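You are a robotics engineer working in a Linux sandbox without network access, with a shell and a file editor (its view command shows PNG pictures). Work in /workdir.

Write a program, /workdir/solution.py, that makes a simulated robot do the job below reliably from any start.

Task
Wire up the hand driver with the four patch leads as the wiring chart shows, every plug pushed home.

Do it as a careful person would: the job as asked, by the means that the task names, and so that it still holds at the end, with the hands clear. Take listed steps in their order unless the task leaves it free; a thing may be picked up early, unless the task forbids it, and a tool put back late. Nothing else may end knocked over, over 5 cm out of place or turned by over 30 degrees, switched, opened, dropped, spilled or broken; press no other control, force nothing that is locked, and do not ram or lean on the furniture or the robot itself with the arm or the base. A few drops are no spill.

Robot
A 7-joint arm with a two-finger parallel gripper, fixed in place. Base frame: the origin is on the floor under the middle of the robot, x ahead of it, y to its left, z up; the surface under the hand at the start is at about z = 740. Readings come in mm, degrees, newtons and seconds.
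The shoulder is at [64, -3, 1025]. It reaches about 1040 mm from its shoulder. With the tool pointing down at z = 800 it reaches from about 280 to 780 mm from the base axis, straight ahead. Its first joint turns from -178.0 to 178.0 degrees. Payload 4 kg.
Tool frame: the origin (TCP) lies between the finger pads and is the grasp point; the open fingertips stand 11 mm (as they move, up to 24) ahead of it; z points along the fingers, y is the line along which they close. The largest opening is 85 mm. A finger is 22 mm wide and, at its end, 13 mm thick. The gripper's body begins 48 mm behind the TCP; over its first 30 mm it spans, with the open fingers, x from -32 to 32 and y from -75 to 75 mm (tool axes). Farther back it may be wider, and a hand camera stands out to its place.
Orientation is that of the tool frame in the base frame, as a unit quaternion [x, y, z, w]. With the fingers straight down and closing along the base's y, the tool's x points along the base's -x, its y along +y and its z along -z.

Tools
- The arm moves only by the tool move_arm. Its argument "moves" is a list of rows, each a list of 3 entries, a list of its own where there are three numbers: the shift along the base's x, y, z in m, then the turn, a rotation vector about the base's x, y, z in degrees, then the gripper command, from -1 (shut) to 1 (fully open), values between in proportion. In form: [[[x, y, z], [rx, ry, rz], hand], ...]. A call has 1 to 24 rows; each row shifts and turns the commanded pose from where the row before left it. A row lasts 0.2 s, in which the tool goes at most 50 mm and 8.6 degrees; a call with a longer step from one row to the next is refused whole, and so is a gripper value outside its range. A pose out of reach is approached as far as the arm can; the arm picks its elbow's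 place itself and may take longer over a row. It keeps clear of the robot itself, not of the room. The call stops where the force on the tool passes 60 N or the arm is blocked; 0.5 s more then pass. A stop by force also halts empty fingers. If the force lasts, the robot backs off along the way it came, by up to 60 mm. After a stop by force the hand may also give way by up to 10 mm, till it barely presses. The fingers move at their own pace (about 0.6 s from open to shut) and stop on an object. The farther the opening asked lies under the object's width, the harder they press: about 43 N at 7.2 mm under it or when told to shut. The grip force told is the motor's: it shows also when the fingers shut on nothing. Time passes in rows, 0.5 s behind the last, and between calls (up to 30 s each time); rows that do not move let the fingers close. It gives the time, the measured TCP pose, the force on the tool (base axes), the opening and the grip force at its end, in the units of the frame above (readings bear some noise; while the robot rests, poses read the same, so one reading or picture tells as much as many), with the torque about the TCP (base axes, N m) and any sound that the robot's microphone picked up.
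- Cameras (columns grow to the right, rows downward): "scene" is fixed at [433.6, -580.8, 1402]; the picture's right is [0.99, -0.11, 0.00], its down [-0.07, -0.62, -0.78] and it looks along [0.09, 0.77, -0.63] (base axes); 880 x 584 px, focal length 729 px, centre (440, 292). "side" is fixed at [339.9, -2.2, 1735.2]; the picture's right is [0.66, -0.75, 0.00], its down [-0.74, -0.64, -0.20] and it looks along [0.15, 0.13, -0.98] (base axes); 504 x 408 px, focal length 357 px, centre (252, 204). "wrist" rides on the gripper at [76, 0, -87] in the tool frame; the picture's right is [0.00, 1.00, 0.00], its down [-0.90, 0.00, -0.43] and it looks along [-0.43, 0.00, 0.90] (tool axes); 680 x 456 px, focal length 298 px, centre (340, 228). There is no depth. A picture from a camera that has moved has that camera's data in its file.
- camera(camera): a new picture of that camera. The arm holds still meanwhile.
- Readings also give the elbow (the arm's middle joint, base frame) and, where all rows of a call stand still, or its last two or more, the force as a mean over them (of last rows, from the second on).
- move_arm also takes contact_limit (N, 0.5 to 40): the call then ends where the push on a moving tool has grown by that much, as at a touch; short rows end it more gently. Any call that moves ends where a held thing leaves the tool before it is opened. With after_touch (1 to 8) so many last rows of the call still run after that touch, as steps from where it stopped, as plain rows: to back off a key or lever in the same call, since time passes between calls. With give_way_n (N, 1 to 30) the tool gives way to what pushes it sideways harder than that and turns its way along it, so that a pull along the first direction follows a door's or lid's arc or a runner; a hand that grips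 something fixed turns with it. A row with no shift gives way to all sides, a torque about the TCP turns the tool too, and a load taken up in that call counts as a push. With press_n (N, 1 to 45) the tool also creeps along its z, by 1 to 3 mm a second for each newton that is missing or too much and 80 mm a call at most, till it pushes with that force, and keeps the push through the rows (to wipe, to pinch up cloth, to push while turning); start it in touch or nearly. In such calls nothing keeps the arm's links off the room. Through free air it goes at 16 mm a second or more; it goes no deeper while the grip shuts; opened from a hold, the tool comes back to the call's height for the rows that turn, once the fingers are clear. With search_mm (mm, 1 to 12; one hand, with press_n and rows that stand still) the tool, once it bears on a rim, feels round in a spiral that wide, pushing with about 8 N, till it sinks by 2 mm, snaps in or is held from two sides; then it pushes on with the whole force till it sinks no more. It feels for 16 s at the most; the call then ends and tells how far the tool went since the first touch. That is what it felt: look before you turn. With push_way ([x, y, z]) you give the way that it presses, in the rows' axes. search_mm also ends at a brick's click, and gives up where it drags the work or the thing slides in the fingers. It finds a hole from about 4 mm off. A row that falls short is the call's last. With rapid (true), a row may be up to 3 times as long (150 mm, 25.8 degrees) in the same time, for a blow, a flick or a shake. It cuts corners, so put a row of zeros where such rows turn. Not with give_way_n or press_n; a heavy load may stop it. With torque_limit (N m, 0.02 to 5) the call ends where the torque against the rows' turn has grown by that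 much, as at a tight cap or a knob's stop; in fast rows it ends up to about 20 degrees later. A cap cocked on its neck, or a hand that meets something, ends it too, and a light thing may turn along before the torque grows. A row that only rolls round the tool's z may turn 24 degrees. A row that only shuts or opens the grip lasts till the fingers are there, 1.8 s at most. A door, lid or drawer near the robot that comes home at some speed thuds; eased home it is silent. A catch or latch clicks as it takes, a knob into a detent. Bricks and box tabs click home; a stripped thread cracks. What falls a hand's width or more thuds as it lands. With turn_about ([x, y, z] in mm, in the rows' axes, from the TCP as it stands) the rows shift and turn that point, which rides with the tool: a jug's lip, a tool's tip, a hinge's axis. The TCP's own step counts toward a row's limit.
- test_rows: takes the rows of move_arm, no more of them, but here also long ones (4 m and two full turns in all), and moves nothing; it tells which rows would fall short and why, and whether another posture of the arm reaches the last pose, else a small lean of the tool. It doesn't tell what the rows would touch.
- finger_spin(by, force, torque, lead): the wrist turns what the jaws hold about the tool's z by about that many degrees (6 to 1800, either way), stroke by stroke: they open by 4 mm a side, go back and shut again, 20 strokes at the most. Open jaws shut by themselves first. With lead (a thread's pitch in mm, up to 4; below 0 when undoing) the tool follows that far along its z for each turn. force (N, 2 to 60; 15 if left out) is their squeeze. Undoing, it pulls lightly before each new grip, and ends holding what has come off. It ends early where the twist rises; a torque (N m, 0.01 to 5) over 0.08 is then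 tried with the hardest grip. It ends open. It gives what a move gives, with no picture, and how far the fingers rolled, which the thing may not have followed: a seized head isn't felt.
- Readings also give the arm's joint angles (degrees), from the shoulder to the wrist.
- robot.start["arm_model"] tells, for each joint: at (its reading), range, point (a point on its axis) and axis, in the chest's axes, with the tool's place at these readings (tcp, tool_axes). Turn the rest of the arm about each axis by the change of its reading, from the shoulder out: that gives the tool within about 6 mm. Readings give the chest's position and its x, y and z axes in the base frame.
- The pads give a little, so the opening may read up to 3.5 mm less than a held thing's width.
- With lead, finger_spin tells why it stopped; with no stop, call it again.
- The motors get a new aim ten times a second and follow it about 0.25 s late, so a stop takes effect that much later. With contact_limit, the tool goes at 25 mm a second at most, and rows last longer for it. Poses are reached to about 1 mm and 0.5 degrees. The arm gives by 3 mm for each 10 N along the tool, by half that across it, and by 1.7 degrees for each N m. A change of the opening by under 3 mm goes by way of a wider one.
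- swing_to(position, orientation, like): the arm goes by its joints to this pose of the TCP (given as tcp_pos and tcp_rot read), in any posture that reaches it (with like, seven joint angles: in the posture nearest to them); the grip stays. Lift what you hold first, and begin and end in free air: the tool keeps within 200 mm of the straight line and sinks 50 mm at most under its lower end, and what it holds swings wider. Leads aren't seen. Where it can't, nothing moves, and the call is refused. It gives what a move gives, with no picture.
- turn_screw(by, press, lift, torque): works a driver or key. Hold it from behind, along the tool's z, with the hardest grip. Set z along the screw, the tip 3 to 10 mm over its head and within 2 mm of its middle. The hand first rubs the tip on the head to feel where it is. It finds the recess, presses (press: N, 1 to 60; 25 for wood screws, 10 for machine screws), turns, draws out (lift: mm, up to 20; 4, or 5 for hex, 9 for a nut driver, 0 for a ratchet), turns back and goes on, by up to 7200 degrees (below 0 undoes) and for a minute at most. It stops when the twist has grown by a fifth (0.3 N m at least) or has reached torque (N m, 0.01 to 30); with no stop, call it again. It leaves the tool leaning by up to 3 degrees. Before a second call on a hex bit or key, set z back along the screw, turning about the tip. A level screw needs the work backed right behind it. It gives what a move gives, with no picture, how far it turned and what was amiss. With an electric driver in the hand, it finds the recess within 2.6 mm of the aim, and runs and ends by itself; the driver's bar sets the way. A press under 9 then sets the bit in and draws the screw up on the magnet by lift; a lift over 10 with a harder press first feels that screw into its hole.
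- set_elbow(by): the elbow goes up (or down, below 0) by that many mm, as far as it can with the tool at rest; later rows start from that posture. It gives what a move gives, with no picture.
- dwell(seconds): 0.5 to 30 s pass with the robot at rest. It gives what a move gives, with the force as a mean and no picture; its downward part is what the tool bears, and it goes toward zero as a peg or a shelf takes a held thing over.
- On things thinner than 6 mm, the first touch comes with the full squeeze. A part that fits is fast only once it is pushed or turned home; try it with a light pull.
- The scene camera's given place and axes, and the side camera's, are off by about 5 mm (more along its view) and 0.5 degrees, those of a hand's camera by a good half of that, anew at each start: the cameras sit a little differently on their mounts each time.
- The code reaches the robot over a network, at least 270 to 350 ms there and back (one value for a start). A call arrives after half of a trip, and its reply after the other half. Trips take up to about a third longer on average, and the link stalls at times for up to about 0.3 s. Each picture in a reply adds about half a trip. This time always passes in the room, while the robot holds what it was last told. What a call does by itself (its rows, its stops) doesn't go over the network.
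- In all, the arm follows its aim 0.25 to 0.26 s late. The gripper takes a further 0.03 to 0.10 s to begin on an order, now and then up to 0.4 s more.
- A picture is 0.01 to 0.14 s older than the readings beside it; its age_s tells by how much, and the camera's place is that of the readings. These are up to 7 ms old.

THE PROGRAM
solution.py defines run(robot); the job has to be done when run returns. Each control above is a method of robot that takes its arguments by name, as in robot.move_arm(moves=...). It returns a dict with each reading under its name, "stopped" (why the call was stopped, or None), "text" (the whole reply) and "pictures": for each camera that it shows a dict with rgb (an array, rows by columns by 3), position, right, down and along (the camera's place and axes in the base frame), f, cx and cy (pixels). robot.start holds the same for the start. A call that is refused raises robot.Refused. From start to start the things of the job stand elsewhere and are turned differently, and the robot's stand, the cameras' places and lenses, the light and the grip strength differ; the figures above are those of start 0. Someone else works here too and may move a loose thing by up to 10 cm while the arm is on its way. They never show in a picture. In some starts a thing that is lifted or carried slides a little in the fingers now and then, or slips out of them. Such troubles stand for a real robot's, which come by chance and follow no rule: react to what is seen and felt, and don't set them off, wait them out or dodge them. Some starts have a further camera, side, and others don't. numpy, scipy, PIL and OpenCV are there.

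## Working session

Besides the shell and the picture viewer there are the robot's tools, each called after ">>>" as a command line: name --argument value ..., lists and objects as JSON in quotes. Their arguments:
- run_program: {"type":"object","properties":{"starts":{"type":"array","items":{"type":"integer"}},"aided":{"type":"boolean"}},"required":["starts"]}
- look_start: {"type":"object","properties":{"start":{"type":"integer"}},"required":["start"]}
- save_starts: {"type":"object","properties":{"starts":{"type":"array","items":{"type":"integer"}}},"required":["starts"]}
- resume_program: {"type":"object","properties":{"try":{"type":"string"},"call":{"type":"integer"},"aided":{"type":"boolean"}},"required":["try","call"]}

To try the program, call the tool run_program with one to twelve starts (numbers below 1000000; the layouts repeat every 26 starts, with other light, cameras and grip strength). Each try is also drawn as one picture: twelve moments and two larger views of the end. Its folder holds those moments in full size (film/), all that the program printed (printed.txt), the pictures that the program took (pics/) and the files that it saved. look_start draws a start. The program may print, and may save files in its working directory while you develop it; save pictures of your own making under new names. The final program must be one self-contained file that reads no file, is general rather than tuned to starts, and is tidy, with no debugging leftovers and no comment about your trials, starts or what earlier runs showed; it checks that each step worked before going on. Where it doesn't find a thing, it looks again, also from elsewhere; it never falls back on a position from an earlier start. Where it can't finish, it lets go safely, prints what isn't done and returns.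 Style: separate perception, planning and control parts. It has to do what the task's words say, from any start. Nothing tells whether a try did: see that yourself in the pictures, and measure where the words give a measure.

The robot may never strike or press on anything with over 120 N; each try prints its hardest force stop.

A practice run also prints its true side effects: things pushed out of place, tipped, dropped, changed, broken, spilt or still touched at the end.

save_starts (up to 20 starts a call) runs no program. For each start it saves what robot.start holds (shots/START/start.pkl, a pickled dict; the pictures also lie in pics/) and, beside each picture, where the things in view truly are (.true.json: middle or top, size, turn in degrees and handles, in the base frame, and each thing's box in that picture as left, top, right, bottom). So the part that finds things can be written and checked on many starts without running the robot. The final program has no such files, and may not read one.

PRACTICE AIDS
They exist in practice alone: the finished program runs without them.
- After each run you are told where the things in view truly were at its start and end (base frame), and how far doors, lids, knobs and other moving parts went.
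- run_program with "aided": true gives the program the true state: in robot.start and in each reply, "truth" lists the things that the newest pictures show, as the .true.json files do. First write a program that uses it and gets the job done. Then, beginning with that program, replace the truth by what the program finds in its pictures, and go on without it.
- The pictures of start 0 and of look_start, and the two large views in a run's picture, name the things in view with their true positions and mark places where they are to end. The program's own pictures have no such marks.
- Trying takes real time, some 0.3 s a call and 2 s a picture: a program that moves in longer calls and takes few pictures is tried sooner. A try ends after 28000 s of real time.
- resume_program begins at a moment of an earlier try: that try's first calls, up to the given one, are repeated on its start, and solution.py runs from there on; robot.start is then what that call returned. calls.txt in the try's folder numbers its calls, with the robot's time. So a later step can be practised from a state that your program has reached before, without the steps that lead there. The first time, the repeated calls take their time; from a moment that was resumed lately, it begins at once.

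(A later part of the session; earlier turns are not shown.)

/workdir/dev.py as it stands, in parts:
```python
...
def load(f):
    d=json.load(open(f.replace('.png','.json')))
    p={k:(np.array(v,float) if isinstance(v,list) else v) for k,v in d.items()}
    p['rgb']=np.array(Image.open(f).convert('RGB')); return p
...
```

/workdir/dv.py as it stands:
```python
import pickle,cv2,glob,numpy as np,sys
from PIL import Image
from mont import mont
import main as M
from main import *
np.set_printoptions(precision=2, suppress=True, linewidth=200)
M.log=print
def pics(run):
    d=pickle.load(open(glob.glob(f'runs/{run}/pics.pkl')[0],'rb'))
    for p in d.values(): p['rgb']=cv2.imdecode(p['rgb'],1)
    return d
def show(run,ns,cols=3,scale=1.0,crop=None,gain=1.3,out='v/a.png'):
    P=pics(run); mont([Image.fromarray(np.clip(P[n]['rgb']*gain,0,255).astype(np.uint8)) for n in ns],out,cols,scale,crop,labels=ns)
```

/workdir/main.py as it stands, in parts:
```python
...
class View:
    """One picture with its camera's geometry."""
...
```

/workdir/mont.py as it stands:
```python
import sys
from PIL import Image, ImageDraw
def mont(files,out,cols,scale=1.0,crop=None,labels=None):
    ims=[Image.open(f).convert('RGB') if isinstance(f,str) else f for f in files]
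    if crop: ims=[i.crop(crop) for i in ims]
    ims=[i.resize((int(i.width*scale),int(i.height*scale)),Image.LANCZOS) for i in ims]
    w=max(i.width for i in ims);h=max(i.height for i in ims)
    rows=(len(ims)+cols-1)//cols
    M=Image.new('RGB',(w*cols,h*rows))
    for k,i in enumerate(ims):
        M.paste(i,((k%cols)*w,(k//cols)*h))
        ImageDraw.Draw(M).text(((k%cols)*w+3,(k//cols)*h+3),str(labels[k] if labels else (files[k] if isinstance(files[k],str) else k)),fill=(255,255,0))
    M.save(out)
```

View /workdir/v/a.png

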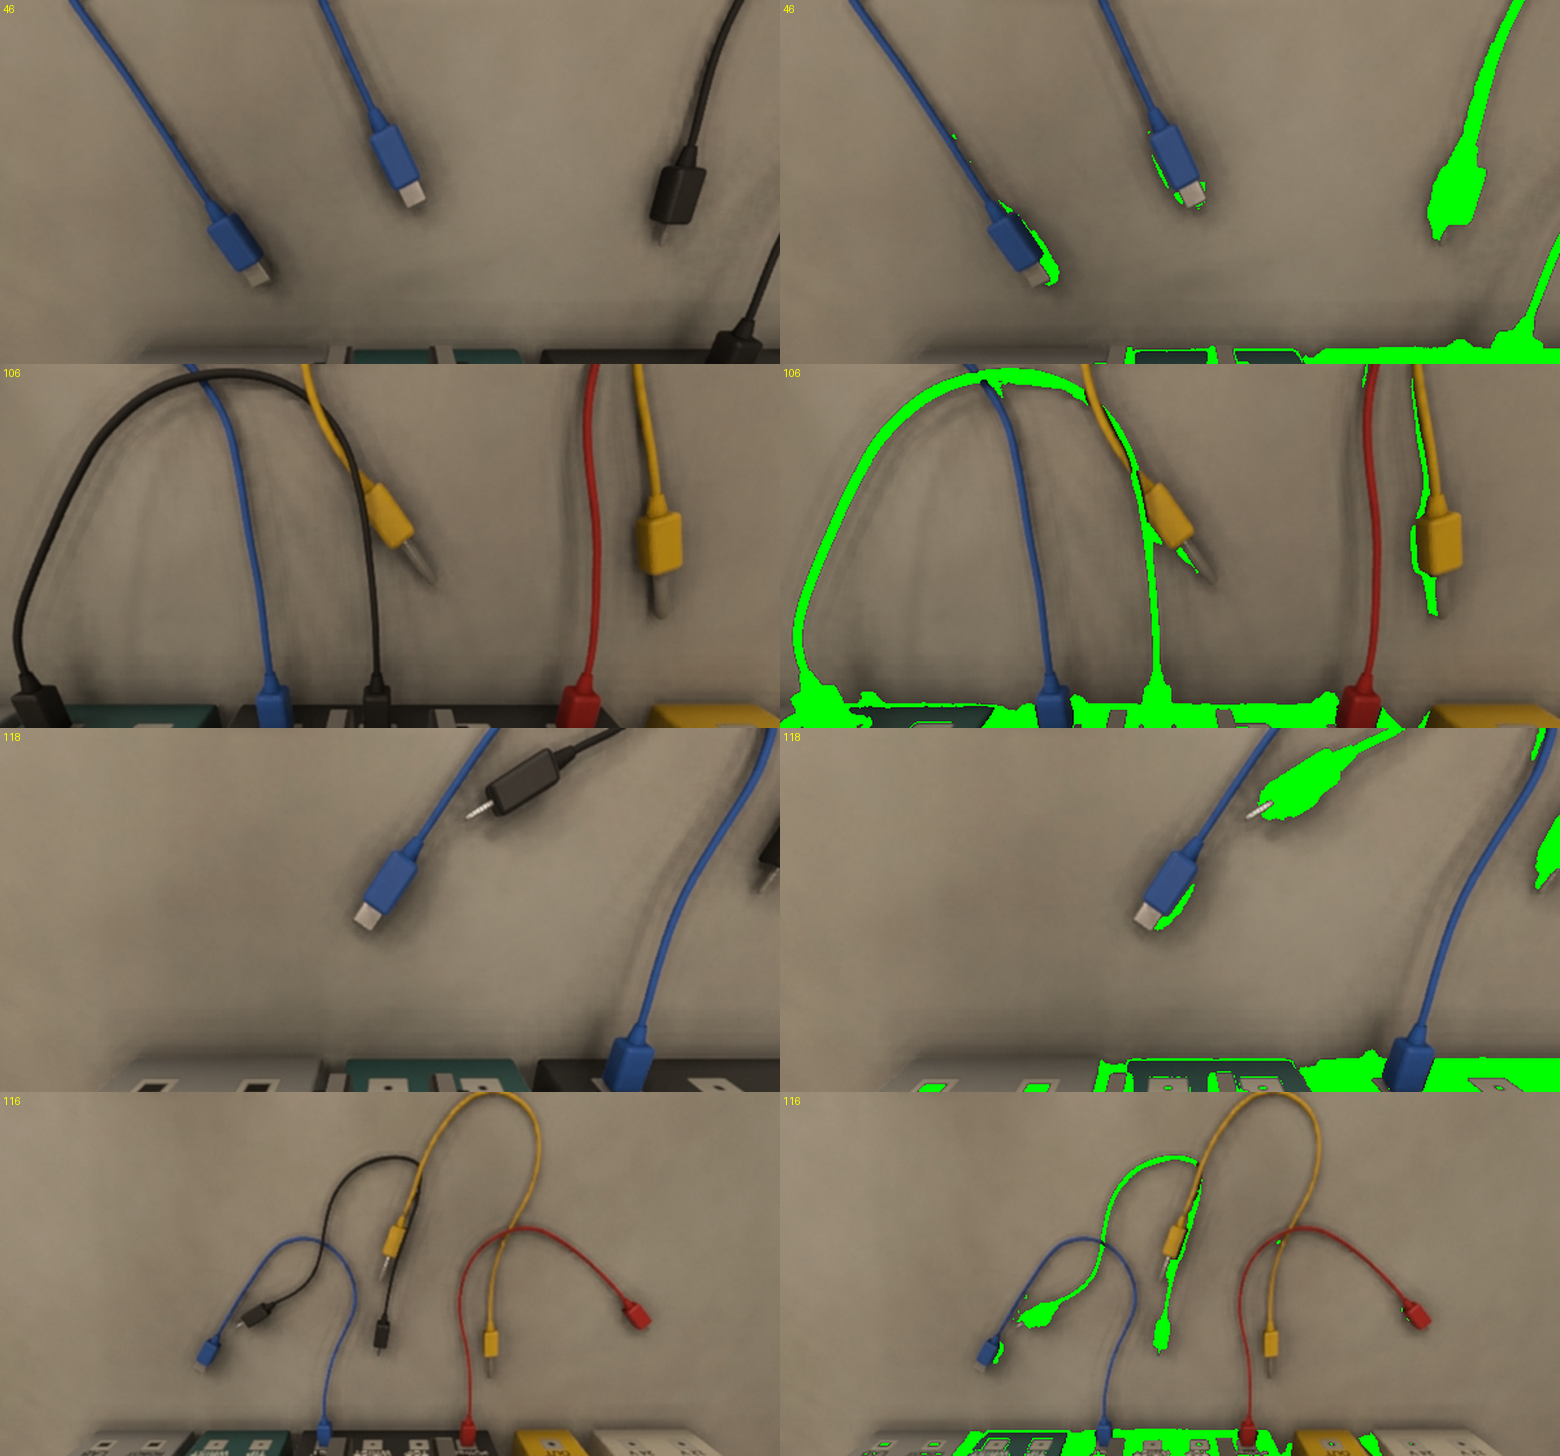

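```bash
cd /workdir && ls shots/3/pics && python - <<'E'
import json,glob
for s in range(26):
    f=sorted(glob.glob(f'shots/{s}/pics/*scene.true.json'))[0]
    t=json.load(open(f))
    t=t if isinstance(t,list) else t.get('things',t)
    if s==0: print(t[0] if isinstance(t,list) else t)
    print(s,[(i['name'].split()[0][:3],[round(x) for x in i['middle'][:2]],i['middle'][2],i.get('size',[0,0,0])[2]) for i in t if 'lead' in i['name']])
E
```

```text
000_scene.json
000_scene.png
000_scene.true.json
000_side.json
000_side.png
000_side.true.json
000_wrist.json
000_wrist.png
000_wrist.true.json
{'name': 'red patch lead', 'centre': [520.0, 277.0, 744.0], 'corners': [[621.0, 265.0, 748.0], [588.0, 358.0, 748.0], [455.0, 289.0, 742.0], [479.0, 223.0, 742.0]], 'top_z': 748.0, 'box': [379, 234, 493, 298]}Traceback (most recent call last):
  File "<stdin>", line 7, in <module>
KeyError: 'middle'
```

```bash
cd /workdir && ls -la --time-style=full-iso runs/007_start21/printed.txt runs/007_start3/printed.txt && python - <<'E'
import json,glob,pickle
import numpy as np
from PIL import Image
from mont import mont
ims=[];lab=[]
for s in range(26):
    f=sorted(glob.glob(f'shots/{s}/pics/*scene.true.json'))[0]
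    t=json.load(open(f)); t=t if isinstance(t,list) else t.get('things',t)
    L=[i for i in t if 'lead' in i['name']]
    print(s,[(i['name'].split()[0][:3],int(i['centre'][1]),i['centre'][2],i['top_z']) for i in L])
E
```

```text
-rw-r--r-- 1 agent agent 25491 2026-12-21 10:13:54.390505225 +0000 runs/007_start21/printed.txt
-rw-r--r-- 1 agent agent 15727 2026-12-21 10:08:26.806485753 +0000 runs/007_start3/printed.txt
0 [('red', 277, 744.0, 748.0), ('yel', 167, 744.0, 748.0), ('bla', 149, 745.0, 748.0), ('blu', -113, 743.0, 748.0)]
1 [('red', 505, 743.0, 748.0), ('yel', 291, 743.0, 748.0), ('bla', 180, 743.0, 748.0), ('blu', -112, 743.0, 748.0)]
2 [('red', 417, 744.0, 748.0), ('yel', 444, 743.0, 748.0), ('bla', 181, 743.0, 748.0), ('blu', 57, 743.0, 748.0)]
3 [('red', 210, 744.0, 748.0), ('yel', 220, 744.0, 748.0), ('bla', 194, 743.0, 748.0), ('blu', -116, 743.0, 748.0)]
4 [('red', 337, 744.0, 748.0), ('yel', 306, 743.0, 748.0), ('bla', 184, 744.0, 748.0), ('blu', 118, 743.0, 748.0)]
5 [('red', 372, 743.0, 748.0), ('yel', 218, 744.0, 748.0), ('bla', 113, 744.0, 749.0), ('blu', 104, 744.0, 748.0)]
6 [('red', 349, 743.0, 748.0), ('yel', 226, 743.0, 748.0), ('bla', 14, 744.0, 748.0), ('blu', -63, 743.0, 748.0)]
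7 [('red', 415, 743.0, 748.0), ('yel', 272, 743.0, 748.0), ('bla', 119, 743.0, 748.0), ('blu', 35, 744.0, 748.0)]
8 [('red', 291, 744.0, 749.0), ('yel', 379, 743.0, 748.0), ('bla', 126, 744.0, 748.0), ('blu', 80, 743.0, 748.0)]
9 [('red', 209, 743.0, 748.0), ('yel', 163, 744.0, 748.0), ('bla', 31, 744.0, 748.0), ('blu', -30, 743.0, 748.0)]
10 [('red', 320, 744.0, 749.0), ('yel', 220, 743.0, 748.0), ('bla', 18, 744.0, 748.0), ('blu', 14, 743.0, 748.0)]
11 [('red', 286, 743.0, 748.0), ('yel', 287, 743.0, 748.0), ('bla', 107, 743.0, 748.0), ('blu', -33, 743.0, 748.0)]
12 [('red', 435, 743.0, 748.0), ('yel', 318, 743.0, 748.0), ('bla', 138, 743.0, 748.0), ('blu', 1, 743.0, 748.0)]
13 [('red', 338, 743.0, 748.0), ('yel', 197, 743.0, 748.0), ('bla', 78, 743.0, 748.0), ('blu', -85, 743.0, 748.0)]
14 [('red', 285, 743.0, 748.0), ('yel', 100, 744.0, 748.0), ('bla', 67, 743.0, 748.0), ('blu', -33, 743.0, 748.0)]
15 [('red', 347, 743.0, 748.0), ('yel', 225, 743.0, 748.0), ('bla', 46, 744.0, 748.0), ('blu', 72, 743.0, 748.0)]
16 [('red', 357, 744.0, 748.0), ('yel', 274, 744.0, 748.0), ('bla', 87, 743.0, 748.0), ('blu', -67, 743.0, 748.0)]
17 [('red', 311, 743.0, 748.0), ('yel', 164, 743.0, 748.0), ('bla', 46, 743.0, 748.0), ('blu', -119, 743.0, 748.0)]
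18 [('red', 221, 743.0, 748.0), ('yel', 230, 746.0, 749.0), ('bla', 99, 743.0, 748.0), ('blu', -140, 743.0, 748.0)]
19 [('red', 456, 743.0, 748.0), ('yel', 302, 743.0, 748.0), ('bla', 43, 743.0, 748.0), ('blu', -16, 744.0, 749.0)]
20 [('red', 360, 743.0, 748.0), ('yel', 188, 744.0, 748.0), ('bla', 137, 743.0, 748.0), ('blu', -20, 743.0, 748.0)]
21 [('red', 362, 743.0, 748.0), ('yel', 239, 744.0, 748.0), ('bla', 179, 743.0, 748.0), ('blu', -164, 743.0, 748.0)]
22 [('red', 312, 743.0, 748.0), ('yel', 176, 743.0, 748.0), ('bla', 62, 744.0, 749.0), ('blu', -116, 743.0, 748.0)]
23 [('red', 518, 743.0, 748.0), ('yel', 286, 743.0, 748.0), ('bla', 167, 743.0, 748.0), ('blu', 13, 743.0, 748.0)]
24 [('red', 321, 743.0, 748.0), ('yel', 263, 744.0, 748.0), ('bla', 140, 743.0, 748.0), ('blu', -128, 743.0, 748.0)]
25 [('red', 399, 743.0, 748.0), ('yel', 236, 743.0, 748.0), ('bla', 93, 743.0, 748.0), ('blu', -58, 743.0, 748.0)]
```

```bash
cd /workdir && grep -E "serve|shift|:.*the " runs/007_start3/printed.txt | grep -v -E "plan|pressed" | cut -c1-150 && python -c "
from dv import *
P=pics('007_start3'); print(sorted(P))"
```

```text
[22] serve hand driver WRIST <[482.5 207.3 747.6] [-20.  -0.  -0.]> lean 12 hindrance 0.01
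[44] serve hand driver NET <[455.9 -45.5 747.6] [10.8  0.  -0. ]> lean 12 hindrance 7.99
[44] shift <[455.9 -45.5 747.6] [10.8  0.  -0. ]> [414.65 -53.4  764.39] [411.96 -30.46 764.39] 2.00
[55] serve hand driver NET <[453.4 -30.2 747.6] [ 3. -0. -0.]> lean 12 hindrance 6.91
[55] shift <[453.4 -30.2 747.6] [ 3. -0. -0.]> [411.42 -32.38 764.39] [411.97 -15.13 764.39] 2.00
[67] serve force sensor WRIST <[459.   95.9 747.6] [ 4.1  0.  -0. ]> lean 12 hindrance 0.00
[89] serve hand driver STOP <[488.7 146.3 747.6] [46.6  0.   0. ]> lean 12 hindrance 13.61
[89] shift <[488.7 146.3 747.6] [46.6  0.   0. ]> [487.   144.45 766.39] [451.65 176.3  766.39] 2.00
[100] serve stop box OUT <[472.4 238.6 747.6] [36.3  0.   0. ]> lean 12 hindrance 10.15
[100] shift <[472.4 238.6 747.6] [36.3  0.   0. ]> [425.6  204.27 764.39] [396.24 268.64 764.39] 2.00
[112] serve stop box OUT <[441.8 285.2 747.6] [38.  0.  0.]> lean 12 hindrance 4.10
[135] serve hand driver STOP <[514.5  87.6 747.6] [-48.7   0.   -0. ]> lean 12 hindrance 10.17
[135] shift <[514.5  87.6 747.6] [-48.7   0.   -0. ]> [507.51  95.58 768.71] [458.41  72.65 768.71] 2.00
[146] serve hand driver POWER <[426.2  61.3 747.6] [-8. -0. -0.]> lean 12 hindrance 3.84
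[167] serve power supply 24 V <[351.1 307.5 747.6] [62.5  0.   0. ]> lean 12 hindrance 0.00
power supply 24 V: the arm fell short of its goal
[185] serve computer ROBOT <[ 474.8 -143.4  747.6] [ 9.1  0.  -0. ]> lean 12 hindrance 12.75
[185] shift <[ 474.8 -143.4  747.6] [ 9.1  0.  -0. ]> [ 433.38 -150.07  764.39] [ 411.87 -128.35  764.39] 2.00
[197] serve computer ROBOT <[ 453.7 -129.   747.6] [0.9 0.  0. ]> lean 12 hindrance 10.30
[197] shift <[ 453.7 -129.   747.6] [0.9 0.  0. ]> [ 411.72 -129.69  764.39] [ 381.85 -143.94  764.39] 2.00
[210] serve hand driver STOP <[468.3  67.3 747.6] [-59.5  -0.    0. ]> lean 12 hindrance 9.93
[210] shift <[468.3  67.3 747.6] [-59.5  -0.    0. ]> [440.92 113.7  765.93] [385.25 142.36 765.93] 2.00
[222] serve computer ROBOT <[ 423.4 -144.9  747.6] [-1.6  0.   0. ]> lean 12 hindrance 4.66
[243] serve hand driver STOP <[429.9  83.9 747.6] [-61.8  -0.   -0. ]> lean 8 hindrance 8.72
[243] shift <[429.9  83.9 747.6] [-61.8  -0.   -0. ]> [406.3  127.87 766.71] [359.26 143.99 766.71] 2.00
[256] serve hand driver NET <[469.   13.7 747.6] [34.8  0.   0. ]> lean 12 hindrance 0.00
[277] serve hand driver STOP <[403.9 114.2 747.6] [-40.4   0.   -0. ]> lean 12 hindrance 9.99
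[277] shift <[403.9 114.2 747.6] [-40.4   0.   -0. ]> [371.96 141.47 764.39] [352.11 129.3  764.39] 2.00
[289] serve power supply 24 V <[475.7 428.1 747.6] [41.4  0.  -0. ]> lean 12 hindrance 0.00
[309] serve hand driver STOP <[383.8 109.4 747.6] [-34.7   0.   -0. ]> lean 12 hindrance 9.99
[309] shift <[383.8 109.4 747.6] [-34.7   0.   -0. ]> [349.29 133.27 764.39] [337.1  124.42 764.39] 2.00
[323] serve hand driver STOP <[355.5  94.7 747.6] [-59.2   0.   -0. ]> lean 8 hindrance 0.07
[4, 6, 8, 10, 12, 14, 16, 18, 20, 22, 24, 30, 42, 44, 53, 55, 65, 67, 69, 75, 87, 89, 98, 100, 110, 112, 114, 121, 133, 135, 144, 146, 148, 154, 165, 167, 169, 183, 185, 195, 197, 208, 210, 220, 222, 224, 230, 241, 243, 254, 256, 258, 265, 275, 277, 287, 289, 291, 296, 307, 309, 319, 321, 323, 325, 331, 339, 349]
```

```bash
cd /workdir && python -c "
from dv import *
show('007_start3',[20,42,65,87,98,110,133,144,165,183,208,241,275,287,307],cols=3,scale=1.0,crop=(100,0,600,260))
"; sed -n 167,182p runs/007_start3/trace.txt | cut -c1-200
```

```text
167 camera wrist
168 move_arm 11  [346.0, 301.2, 806.4] F [0.2, -0.2, 0.1] 24.8 [88, 47, 67, 124, -74, 50, -91]  
169 camera wrist
170 move_arm 2  [347.1, 302.3, 807.1] F [0.1, -0.2, -1.0] 24.8 [88, 47, 67, 124, -74, 51, -91]  
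171 move_arm 2  [347.8, 301.1, 807.1] F [0.7, 0.0, 0.5] 24.8 [87, 47, 67, 124, -74, 51, -92]  
172 move_arm 7 {'contact_limit': 4} [348.6, 302.5, 772.4] F [0.1, 0.4, -0.7] 24.8 [85, 51, 63, 125, -83, 49, -85]  
173 move_arm 3 {'contact_limit': 4} [346.9, 301.2, 768.1] F [-0.5, -0.1, 0.3] 24.8 [85, 52, 63, 126, -83, 49, -85]  
174 move_arm 2  [346.8, 301.2, 768.1] F [-0.19, 0.21, -0.08] 15.9 [85, 52, 63, 126, -83, 49, -85]  
175 move_arm 16  [461.8, 425.4, 818.5] F [0.6, -0.3, -0.8] 15.9 [88, 83, 100, 86, -84, 88, -175]  
176 move_arm 2  [461.9, 425.3, 818.4] F [0.7, 0.3, 0.2] 15.9 [88, 83, 100, 86, -84, 88, -175]  
177 move_arm 1  [461.9, 425.4, 818.5] F [-0.09, 0.23, -0.16] 15.9 [88, 83, 100, 86, -84, 88, -175]  
178 move_arm 6 {'contact_limit': 5} [461.1, 424.8, 777.2] F [0.2, 0.0, -0.7] 15.9 [88, 86, 97, 88, -87, 85, -175]  
179 move_arm 6 {'contact_limit': 3} [462.8, 425.3, 768.2] F [1.1, 0.3, 1.0] 15.9 [88, 87, 96, 88, -88, 84, -175]  stopped in row 6: the force on the tool changed by as much as was asked; the commanded
180 move_arm 2  [461.7, 425.6, 768.1] F [-0.3, 0.25, 0.04] 25.2 [88, 87, 96, 88, -88, 84, -175]  
181 move_arm 10  [439.1, 424.5, 889.2] F [0.2, 0.5, -0.3] 24.7 [88, 83, 114, 86, -86, 102, -175]  
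182 move_arm 9  [388.5, 143.0, 1085.0] F [-0.2, -0.3, 0.8] 24.7 [80, 46, 116, 94, -42, 106, -148]  
```

View /workdir/v/a.png

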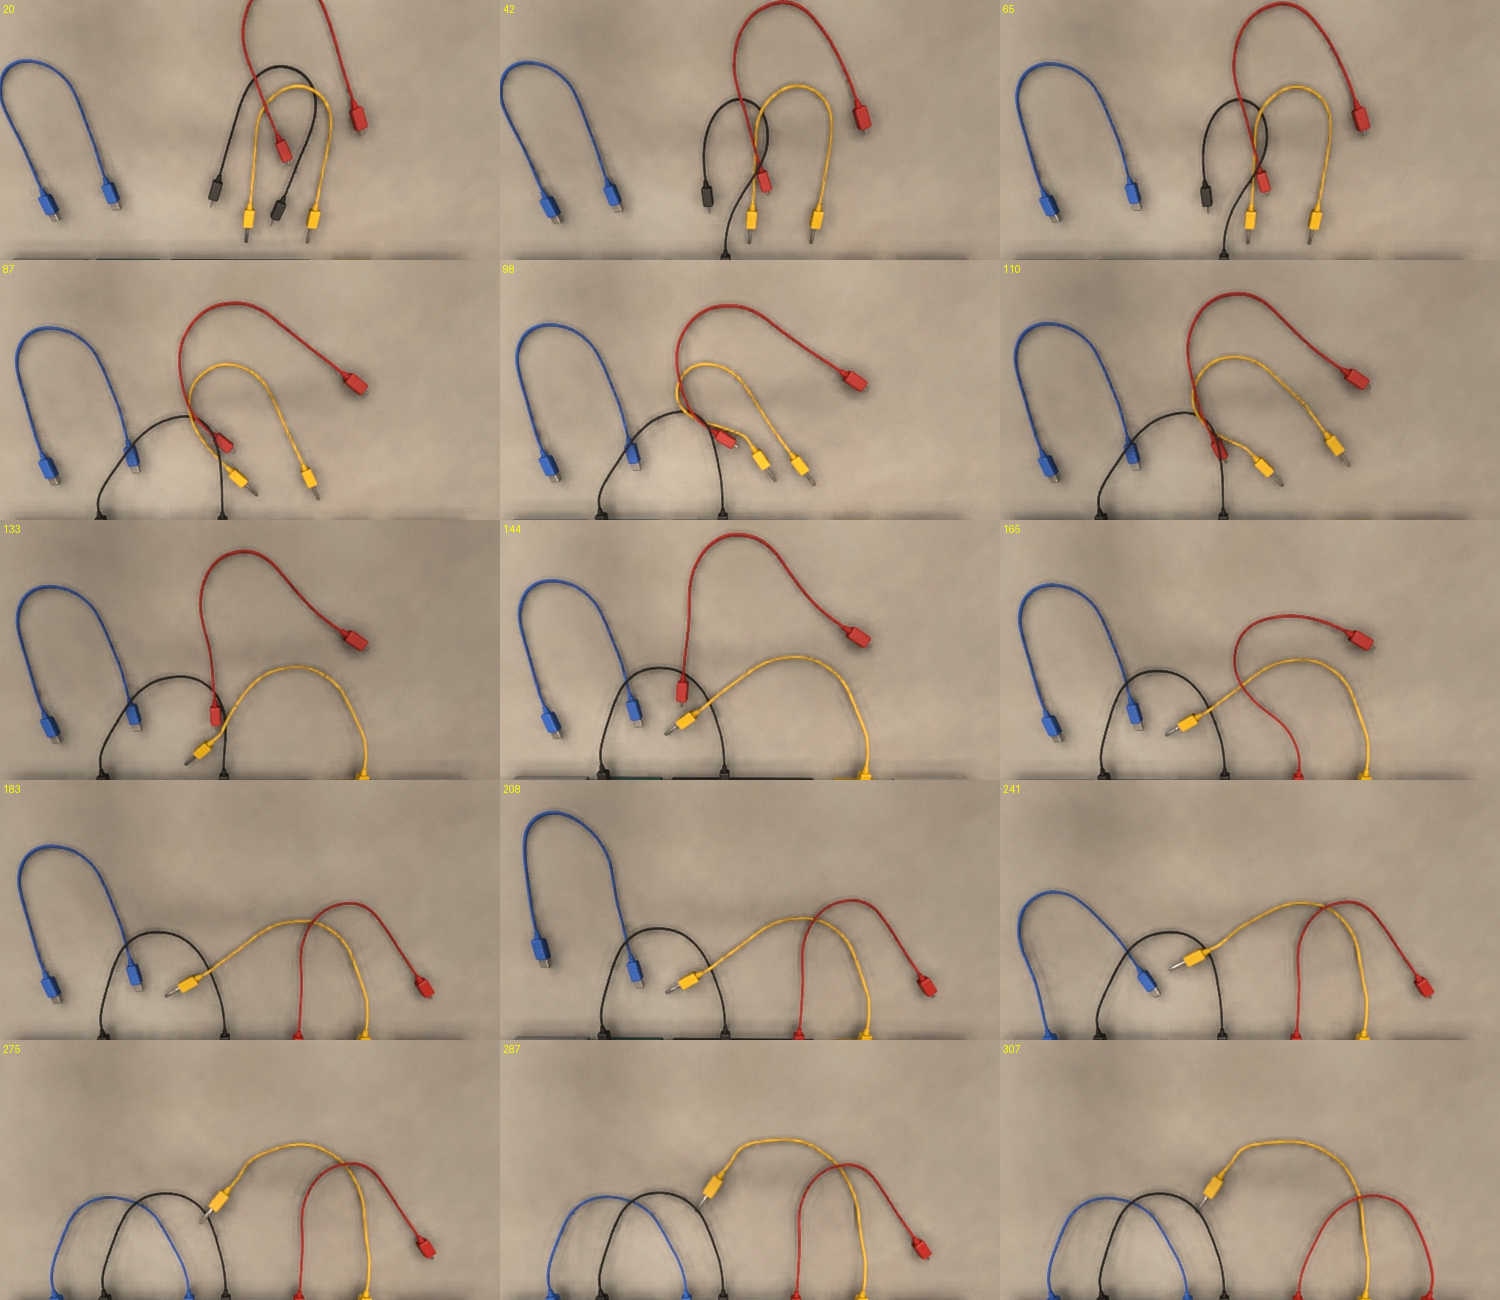

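```bash
cd /workdir && sed -n 1,24p runs/007_start3/trace.txt | grep -v camera | cut -c1-200; grep -c swing runs/007_start3/trace.txt; head -30 runs/007_start3/calls.txt | cut -c1-200 | grep -i swing; sed -n 1,4p runs/007_start21/trace.txt | cut -c1-200; grep -c swing runs/007_start21/trace.txt; cat kin.py; python - <<'E'
import pickle
for s in range(26):
    d=pickle.load(open(f'/workdir/shots/{s}/start.pkl','rb')); print(s,[round(x) for x in d['tcp_pos']],[round(x) for x in d['joint angles']],[round(x) for x in d['chest position']])
E
```

```text
1 move_arm 2  [419.5, 129.3, 1121.3] F [-1.2, -0.5, 0.8] 85.3 [-20, 15, -52, 81, 12, 89, 148]  
2 swing_to 0 {'position': [419.5, 129.3, 1121.3], 'like': [-20, 20, -50, 85, -160, -75, -30]} [419.3, 129.3, 1121.2] F [-0.9, -0.1, 0.4] 85.3 [-20, 15, -52, 82, -168, -89, -32]  
3 move_arm 2  [439.1, 130.2, 1101.4] F [0.3, 1.0, -0.7] 85.3 [-23, 8, -52, 92, -167, -73, -31]  
5 move_arm 10  [553.5, -125.3, 864.4] F [-0.2, -0.5, 1.2] 85.3 [-44, 34, -36, 110, -150, -25, -6]  
7 move_arm 4  [547.3, -17.4, 859.9] F [0.1, 0.0, 0.6] 85.3 [14, 27, 10, 118, -147, -16, -63]  
9 move_arm 8  [559.7, 53.0, 878.3] F [-0.8, 1.2, -0.2] 85.3 [-17, 38, -35, 94, -155, -52, 8]  
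11 move_arm 5  [536.5, 131.2, 862.4] F [0.4, -0.8, -0.5] 85.3 [34, 27, 17, 124, -149, -1, -48]  
13 move_arm 5  [550.1, 233.1, 877.9] F [0.4, 0.8, -0.9] 85.3 [21, 39, -11, 84, -167, -55, -64]  
15 move_arm 8  [527.1, 323.4, 867.3] F [-0.1, 0.0, -0.8] 85.3 [18, 35, -25, 104, -139, -23, -38]  
17 move_arm 4  [522.1, 382.3, 867.4] F [0.6, 0.6, 0.0] 85.3 [34, 43, -18, 81, -151, -50, -61]  
19 move_arm 9  [389.2, 147.5, 1086.0] F [-0.2, 0.6, -0.4] 25.4 [-2, 9, -31, 91, -176, -81, -29]  
21 move_arm 7  [544.7, 204.4, 874.4] F [-0.1, 1.3, -0.8] 25.4 [6, 42, -29, 83, -158, -60, -40]  
23 move_arm 6  [470.9, 212.0, 813.4] F [-0.1, 0.4, -0.4] 25.4 [25, 35, -12, 110, -147, -33, -82]  
3
2 18.1 s swing_to
1 move_arm 5  [418.1, 130.5, 1120.0] F [1.1, 0.3, 1.1] 85.4 [142, -33, 84, 84, 33, 98, 125]  
2 swing_to 0 {'position': [418.1, 130.5, 1120.0], 'like': [-20, 20, -50, 85, -160, -75, -30]} [418.5, 129.8, 1119.8] F [0.2, 0.1, -0.6] 85.4 [-19, 14, -52, 82, -169, -89, -32]  
3 move_arm 2  [439.6, 131.2, 1100.1] F [-0.4, -0.5, 0.8] 85.4 [-22, 8, -52, 92, -167, -73, -31]  
4 camera wrist
1
import numpy as np,pickle
from scipy.spatial.transform import Rotation as Rot
from scipy.optimize import least_squares
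from base import att
def model(s):
    d=pickle.load(open(f'shots/{s}/start.pkl','rb')); return d['arm_model'],np.array(d['chest position'])
def fk(m,q,chest):
    R=np.eye(3);t=np.zeros(3);pts=[]
    for p,a,q0,qi in zip(m['point'],m['axis'],m['at'],q):
        p=np.array(p);a=np.array(a)/np.linalg.norm(a)
        pts.append(R@p+t+chest)
        Ri=Rot.from_rotvec(a*np.radians(qi-q0)).as_matrix()
        t=t+R@(p-Ri@p);R=R@Ri
    return R@np.array(m['tcp'])+t+chest,R@np.array(m['tool_axes']).T,pts
def ik(m,chest,p,R,q0,j3):
    def f(q):
        P,Q,_=fk(m,q,chest)
        return np.r_[P-p,300*Rot.from_matrix(Q@R.T).as_rotvec(),q[2]-j3]
    r=least_squares(f,q0); return r.x,np.abs(r.fun).max()
if __name__=='__main__':
    for s in range(26):
        d=pickle.load(open(f'shots/{s}/start.pkl','rb')); print(s,d['joint angles'],d['elbow'])
    m,c=model(0)
    for j3 in(-35,-55):
      for p,yaw,tilt in [((350,-150,767),35,15),((350,-150,767),-35,15),((620,-190,767),35,15),((620,-190,767),-35,15),((340,310,767),30,15),((340,310,767),-30,15),((530,560,767),30,15),((530,560,767),-30,15),((690,400,793),0,15),((560,-100,793),0,15),((560,100,793),0,15),((450,130,1050),0,10),((540,100,850),0,35)]:
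        q,e=ik(m,c,np.array(p,float),att(yaw,tilt),[-10,40,j3,100,-140,-60,-30],j3)
        print(p,yaw,tilt,q.round(0),round(e,2),fk(m,q,c)[2][3].round())
0 [285, 361, 1019] [57, 18, -2, 90, 1, 72, 122] [0, 0, 1025]
1 [381, 344, 1019] [47, 23, 1, 82, 0, 75, 133] [0, 0, 1025]
2 [417, 119, 1116] [-26, 16, -59, 83, 13, 89, 148] [0, 0, 1025]
3 [460, 151, 1094] [-12, 22, -50, 78, 17, 87, 143] [0, 0, 1025]
4 [335, 315, 1081] [45, 15, -5, 83, 1, 82, 130] [0, 0, 1025]
5 [385, 184, 1016] [1, 14, -35, 99, 8, 70, 142] [0, 0, 1025]
6 [390, -244, 1119] [-14, 14, 31, 79, -7, 89, -136] [0, 0, 1025]
7 [430, 260, 1095] [26, 20, -14, 74, 5, 87, 141] [0, 0, 1025]
8 [459, 29, 1097] [-44, 36, -89, 82, 36, 96, 140] [0, 0, 1025]
9 [438, 163, 1097] [-12, 20, -51, 80, 16, 87, 142] [0, 0, 1025]
10 [427, -170, 1081] [-1, 13, 31, 86, -7, 82, -148] [0, 0, 1025]
11 [449, 9, 1081] [-50, 32, -85, 86, 32, 90, 146] [0, 0, 1025]
12 [122, 356, 1087] [79, 7, -1, 92, 0, 82, 100] [0, 0, 1025]
13 [454, 53, 1086] [-41, 30, -80, 84, 30, 90, 142] [0, 0, 1025]
14 [534, -99, 1025] [12, 28, 39, 79, -18, 79, -153] [0, 0, 1025]
15 [419, -151, 1094] [5, 11, 35, 87, -6, 84, -150] [0, 0, 1025]
16 [403, 201, 1118] [12, 13, -24, 80, 5, 88, 144] [0, 0, 1025]
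17 [460, 9, 1058] [-47, 43, -96, 88, 43, 95, 134] [0, 0, 1025]
18 [414, 199, 1113] [9, 15, -27, 79, 7, 88, 144] [0, 0, 1025]
19 [444, 120, 1060] [-26, 24, -64, 88, 22, 82, 141] [0, 0, 1025]
20 [234, 408, 1087] [69, 18, 3, 77, -1, 85, 114] [0, 0, 1025]
21 [512, 6, 1063] [135, -45, 89, 81, 45, 97, 140] [0, 0, 1025]
22 [346, 285, 1053] [41, 14, -5, 90, 1, 77, 134] [0, 0, 1025]
23 [485, -48, 1037] [-142, -43, -88, 86, -43, 94, -130] [0, 0, 1025]
24 [459, 24, 1091] [-45, 37, -90, 83, 37, 96, 139] [0, 0, 1025]
25 [303, 324, 1084] [52, 13, -1, 85, 0, 82, 127] [0, 0, 1025]
```

```bash
cd /workdir && grep -n -B3 -A1 swing runs/007_start3/trace.txt | tail -12 | cut -c1-220; grep -v camera runs/007_start3/trace.txt | awk 'NR>=100 && NR<=140' | cut -c1-150; python - <<'E'
import pickle
d=pickle.load(open(f'/workdir/shots/3/start.pkl','rb')); print(d['arm_model'])
E
```

```text
--
204-204 move_arm 2  [381.3, -144.8, 766.8] F [0.06, -0.01, 0.12] 24.9 [22, 59, 74, 126, -71, 60, -86]  
205-205 move_arm 10  [356.7, -143.9, 888.9] F [-0.5, -0.1, -0.3] 24.9 [31, 45, 92, 123, -50, 69, -96]  
206-206 move_arm 9  [389.9, 144.8, 1084.1] F [0.5, 0.1, 0.2] 24.9 [79, 48, 118, 94, -43, 107, -147]  
207:207 swing_to 0 {'position': [389.9, 144.8, 1084.1], 'like': [-20, 20, -50, 85, -160, -75, -30]} [389.8, 144.7, 1084.2] F [0.4, 0.0, -0.2] 24.9 [-18, 11, -51, 91, -171, -82, -34]  
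208-208 camera wrist
--
250-250 move_arm 2  [359.2, 142.2, 767.4] F [-0.21, -0.22, 0.14] 24.6 [-16, 61, -59, 109, -136, -61, -65]  
251-251 move_arm 10  [333.9, 143.3, 890.6] F [-0.8, -0.2, 0.3] 24.6 [-22, 48, -72, 108, -148, -73, -62]  
252-252 move_arm 6  [389.9, 143.0, 1088.0] F [-1.4, -0.7, -1.0] 24.6 [-34, 27, -87, 90, -153, -89, -54]  
253:253 swing_to 0 {'position': [389.9, 143.0, 1088.0], 'like': [-20, 20, -50, 85, -160, -75, -30]} [389.8, 143.0, 1087.6] F [-0.1, 0.4, -0.4] 24.6 [-19, 12, -53, 90, -170, -83, -34]  
254-254 camera wrist
128 move_arm 6  [550.4, 338.7, 799.5] F [5.41, 1.65, -4.07] 16.1 [20, 54, -35, 80, -134, -54, -70]  
129 move_arm 5  [550.6, 338.9, 799.6] F [-6.47, -3.18, 2.77] 16.1 [20, 54, -35, 79, -135, -55, -70]  
130 move_arm 2  [550.5, 339.0, 799.5] F [-0.04, 0.01, 0.15] 25.1 [20, 54, -35, 80, -135, -54, -70]  
131 move_arm 8  [529.3, 340.0, 888.7] F [-0.3, -0.4, -0.5] 25.1 [19, 46, -39, 78, -140, -64, -66]  
132 move_arm 8  [387.0, 145.6, 1086.6] F [-0.6, 0.2, -0.4] 25.0 [-22, 12, -56, 91, -170, -82, -35]  
134 move_arm 8  [573.6, 87.6, 877.5] F [0.5, 0.0, 0.6] 25.0 [-13, 45, -41, 84, -148, -64, -34]  
136 move_arm 11  [508.4, 96.7, 810.6] F [-1.2, 0.0, 0.1] 25.0 [16, 37, -13, 111, -131, -38, -116]  
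137 move_arm 8 {'contact_limit': 4} [505.3, 96.2, 772.2] F [0.2, -0.7, 0.8] 25.3 [18, 41, -10, 113, -126, -32, -121]  
138 move_arm 3 {'contact_limit': 4} [508.2, 95.2, 769.2] F [-0.3, 0.6, 0.0] 24.8 [18, 42, -9, 112, -126, -32, -121]  
139 move_arm 2  [508.5, 96.7, 770.5] F [0.51, 1.42, 1.66] 15.7 [18, 42, -9, 112, -126, -32, -121]  
140 move_arm 14  [459.1, 68.9, 770.0] F [1.1, 0.7, 2.2] 15.7 [3, 36, -14, 134, -54, -15, -137]  
141 move_arm 2  [458.6, 69.0, 769.7] F [0.04, 0.06, 0.34] 25.2 [3, 36, -14, 134, -54, -15, -137]  
142 move_arm 10  [431.2, 70.2, 890.0] F [-0.9, 1.3, 0.1] 25.2 [62, 18, 59, 133, -39, 21, -152]  
143 move_arm 6  [393.7, 145.9, 1086.8] F [0.2, -0.3, 0.5] 25.2 [88, 22, 91, 93, -22, 88, -176]  
145 move_arm 7  [480.6, 61.7, 875.4] F [-0.4, 0.3, -1.7] 25.2 [52, 45, 73, 106, -48, 67, -142]  
147 move_arm 6  [420.4, 61.0, 812.6] F [-0.5, 1.0, -0.6] 25.2 [60, 43, 70, 133, -72, 40, -127]  
149 move_arm 2  [419.5, 62.2, 812.6] F [0.5, 0.4, 0.2] 25.2 [61, 43, 70, 133, -72, 40, -128]  
150 move_arm 8 {'contact_limit': 4} [418.6, 61.7, 774.6] F [0.5, 0.2, -0.7] 25.2 [56, 48, 63, 135, -85, 38, -116]  
151 move_arm 3 {'contact_limit': 4} [418.6, 62.0, 769.4] F [0.1, -0.2, 0.6] 25.2 [56, 48, 63, 135, -86, 38, -116]  
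152 move_arm 2  [417.7, 61.6, 769.7] F [0.5, 0.45, 0.32] 15.8 [56, 48, 63, 135, -86, 38, -116]  
153 move_arm 16  [471.6, 235.3, 799.3] F [0.1, 0.4, 0.2] 15.8 [75, 53, 66, 113, -66, 47, -155]  
155 move_arm 5  [532.5, 235.6, 797.2] F [-0.1, -0.4, -0.6] 15.8 [68, 57, 66, 102, -65, 52, -157]  
156 move_arm 3  [537.6, 236.4, 798.0] F [0.1, -0.1, -0.4] 15.8 [67, 58, 66, 101, -64, 52, -158]  
157 move_arm 2  [537.2, 235.0, 797.6] F [0.4, 0.2, -0.1] 15.8 [67, 58, 66, 101, -64, 52, -158]  
158 move_arm 2  [537.2, 235.1, 796.8] F [0.3, -0.2, -0.9] 15.8 [67, 58, 66, 101, -64, 52, -158]  
159 move_arm 8 {'press_n': 22, 'search_mm': 3} [552.7, 235.5, 799.2] F [-8.09, -1.07, 1.66] 15.8 [63, 60, 66, 94, -60, 59, -163] snap stopped in row 8
160 move_arm 6  [552.6, 235.5, 799.1] F [3.97, -0.13, -1.68] 15.8 [64, 60, 66, 94, -60, 59, -163]  
161 move_arm 5  [552.8, 235.6, 799.3] F [-6.11, -1.44, 1.83] 15.8 [63, 60, 66, 93, -59, 60, -163]  
162 move_arm 2  [552.7, 235.6, 799.4] F [-0.14, 0.19, 0.17] 24.8 [63, 60, 66, 93, -59, 59, -163]  
163 move_arm 8  [531.0, 234.5, 889.2] F [-0.1, 0.0, 0.8] 24.8 [68, 51, 72, 93, -51, 66, -167]  
164 move_arm 7  [389.3, 145.9, 1085.2] F [-0.6, -0.5, 0.2] 24.8 [87, 32, 103, 94, -31, 93, -164]  
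166 move_arm 7  [410.0, 305.9, 877.9] F [0.2, -0.1, -0.5] 24.8 [84, 57, 84, 99, -58, 80, -170]  
168 move_arm 11  [346.0, 301.2, 806.4] F [0.2, -0.2, 0.1] 24.8 [88, 47, 67, 124, -74, 50, -91]  
170 move_arm 2  [347.1, 302.3, 807.1] F [0.1, -0.2, -1.0] 24.8 [88, 47, 67, 124, -74, 51, -91]  
171 move_arm 2  [347.8, 301.1, 807.1] F [0.7, 0.0, 0.5] 24.8 [87, 47, 67, 124, -74, 51, -92]  
172 move_arm 7 {'contact_limit': 4} [348.6, 302.5, 772.4] F [0.1, 0.4, -0.7] 24.8 [85, 51, 63, 125, -83, 49, -85]  
173 move_arm 3 {'contact_limit': 4} [346.9, 301.2, 768.1] F [-0.5, -0.1, 0.3] 24.8 [85, 52, 63, 126, -83, 49, -85]  
174 move_arm 2  [346.8, 301.2, 768.1] F [-0.19, 0.21, -0.08] 15.9 [85, 52, 63, 126, -83, 49, -85]  
175 move_arm 16  [461.8, 425.4, 818.5] F [0.6, -0.3, -0.8] 15.9 [88, 83, 100, 86, -84, 88, -175]  
176 move_arm 2  [461.9, 425.3, 818.4] F [0.7, 0.3, 0.2] 15.9 [88, 83, 100, 86, -84, 88, -175]  
177 move_arm 1  [461.9, 425.4, 818.5] F [-0.09, 0.23, -0.16] 15.9 [88, 83, 100, 86, -84, 88, -175]  
{'at': [-12.46, 22.54, -50.52, 77.85, 17.22, 87.4, 143.38], 'range': [[-175.0, 175.0], [-126.0, 126.0], [-175.0, 175.0], [2.0, 145.0], [-175.0, 175.0], [-117.0, 117.0], [-175.0, 175.0]], 'point': [[60.0, 0.0, -128.4], [58.8, -5.2, 0.0], [136.2, -28.9, 194.3], [211.4, -41.3, 390.5], [375.0, 87.7, 383.3], [459.9, 150.9, 378.6], [460.0, 151.2, 211.2]], 'axis': [[0.0, 0.0, 1.0], [0.2158, 0.9764, 0.0], [-0.3742, 0.0827, -0.9236], [-0.5588, 0.7747, 0.2958], [-0.8023, -0.5954, 0.0438], [-0.5959, 0.803, 0.0], [-0.0013, -0.001, 1.0]], 'slides': [False, False, False, False, False, False, False], 'tcp': [460.2, 151.3, 69.1], 'tool_axes': [[-1.0, 0.0008, -0.0013], [0.0007, 1.0, 0.001], [0.0013, 0.001, -1.0]]}
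```

```bash
cd /workdir && cat > t6.py <<'E'
from dv import *
ims=[];lab=[]
for run,ns in (('007_start21',[46,106,116]),('007_start3',[44,89,98,197,309])):
  P=pics(run)
  for n in ns:
    v=View(P[n]); 
    b=cv2.GaussianBlur(v.balanced,(0,0),0.6); g=b.max(2)
    level=cv2.morphologyEx(b.mean(2), cv2.MORPH_CLOSE, np.ones((61, 61)))
    r=g/np.minimum(level,1.2)
    im=v.rgb.copy()
    neutral=(b.max(2)-b.min(2))<0.3*(g+.05)
    for t,c in ((0.58,(0,0,255)),(0.5,(0,255,255)),(0.43,(0,255,0)),(0.36,(255,255,0)),(0.3,(255,255,255))): im[(r<t)&neutral]=c
    ims.append(Image.fromarray(im));lab.append(n)
mont(ims,'v/a.png',2,1.4,(80,0,620,260),labels=lab)
E
python t6.py
```

```text
(no output)
```

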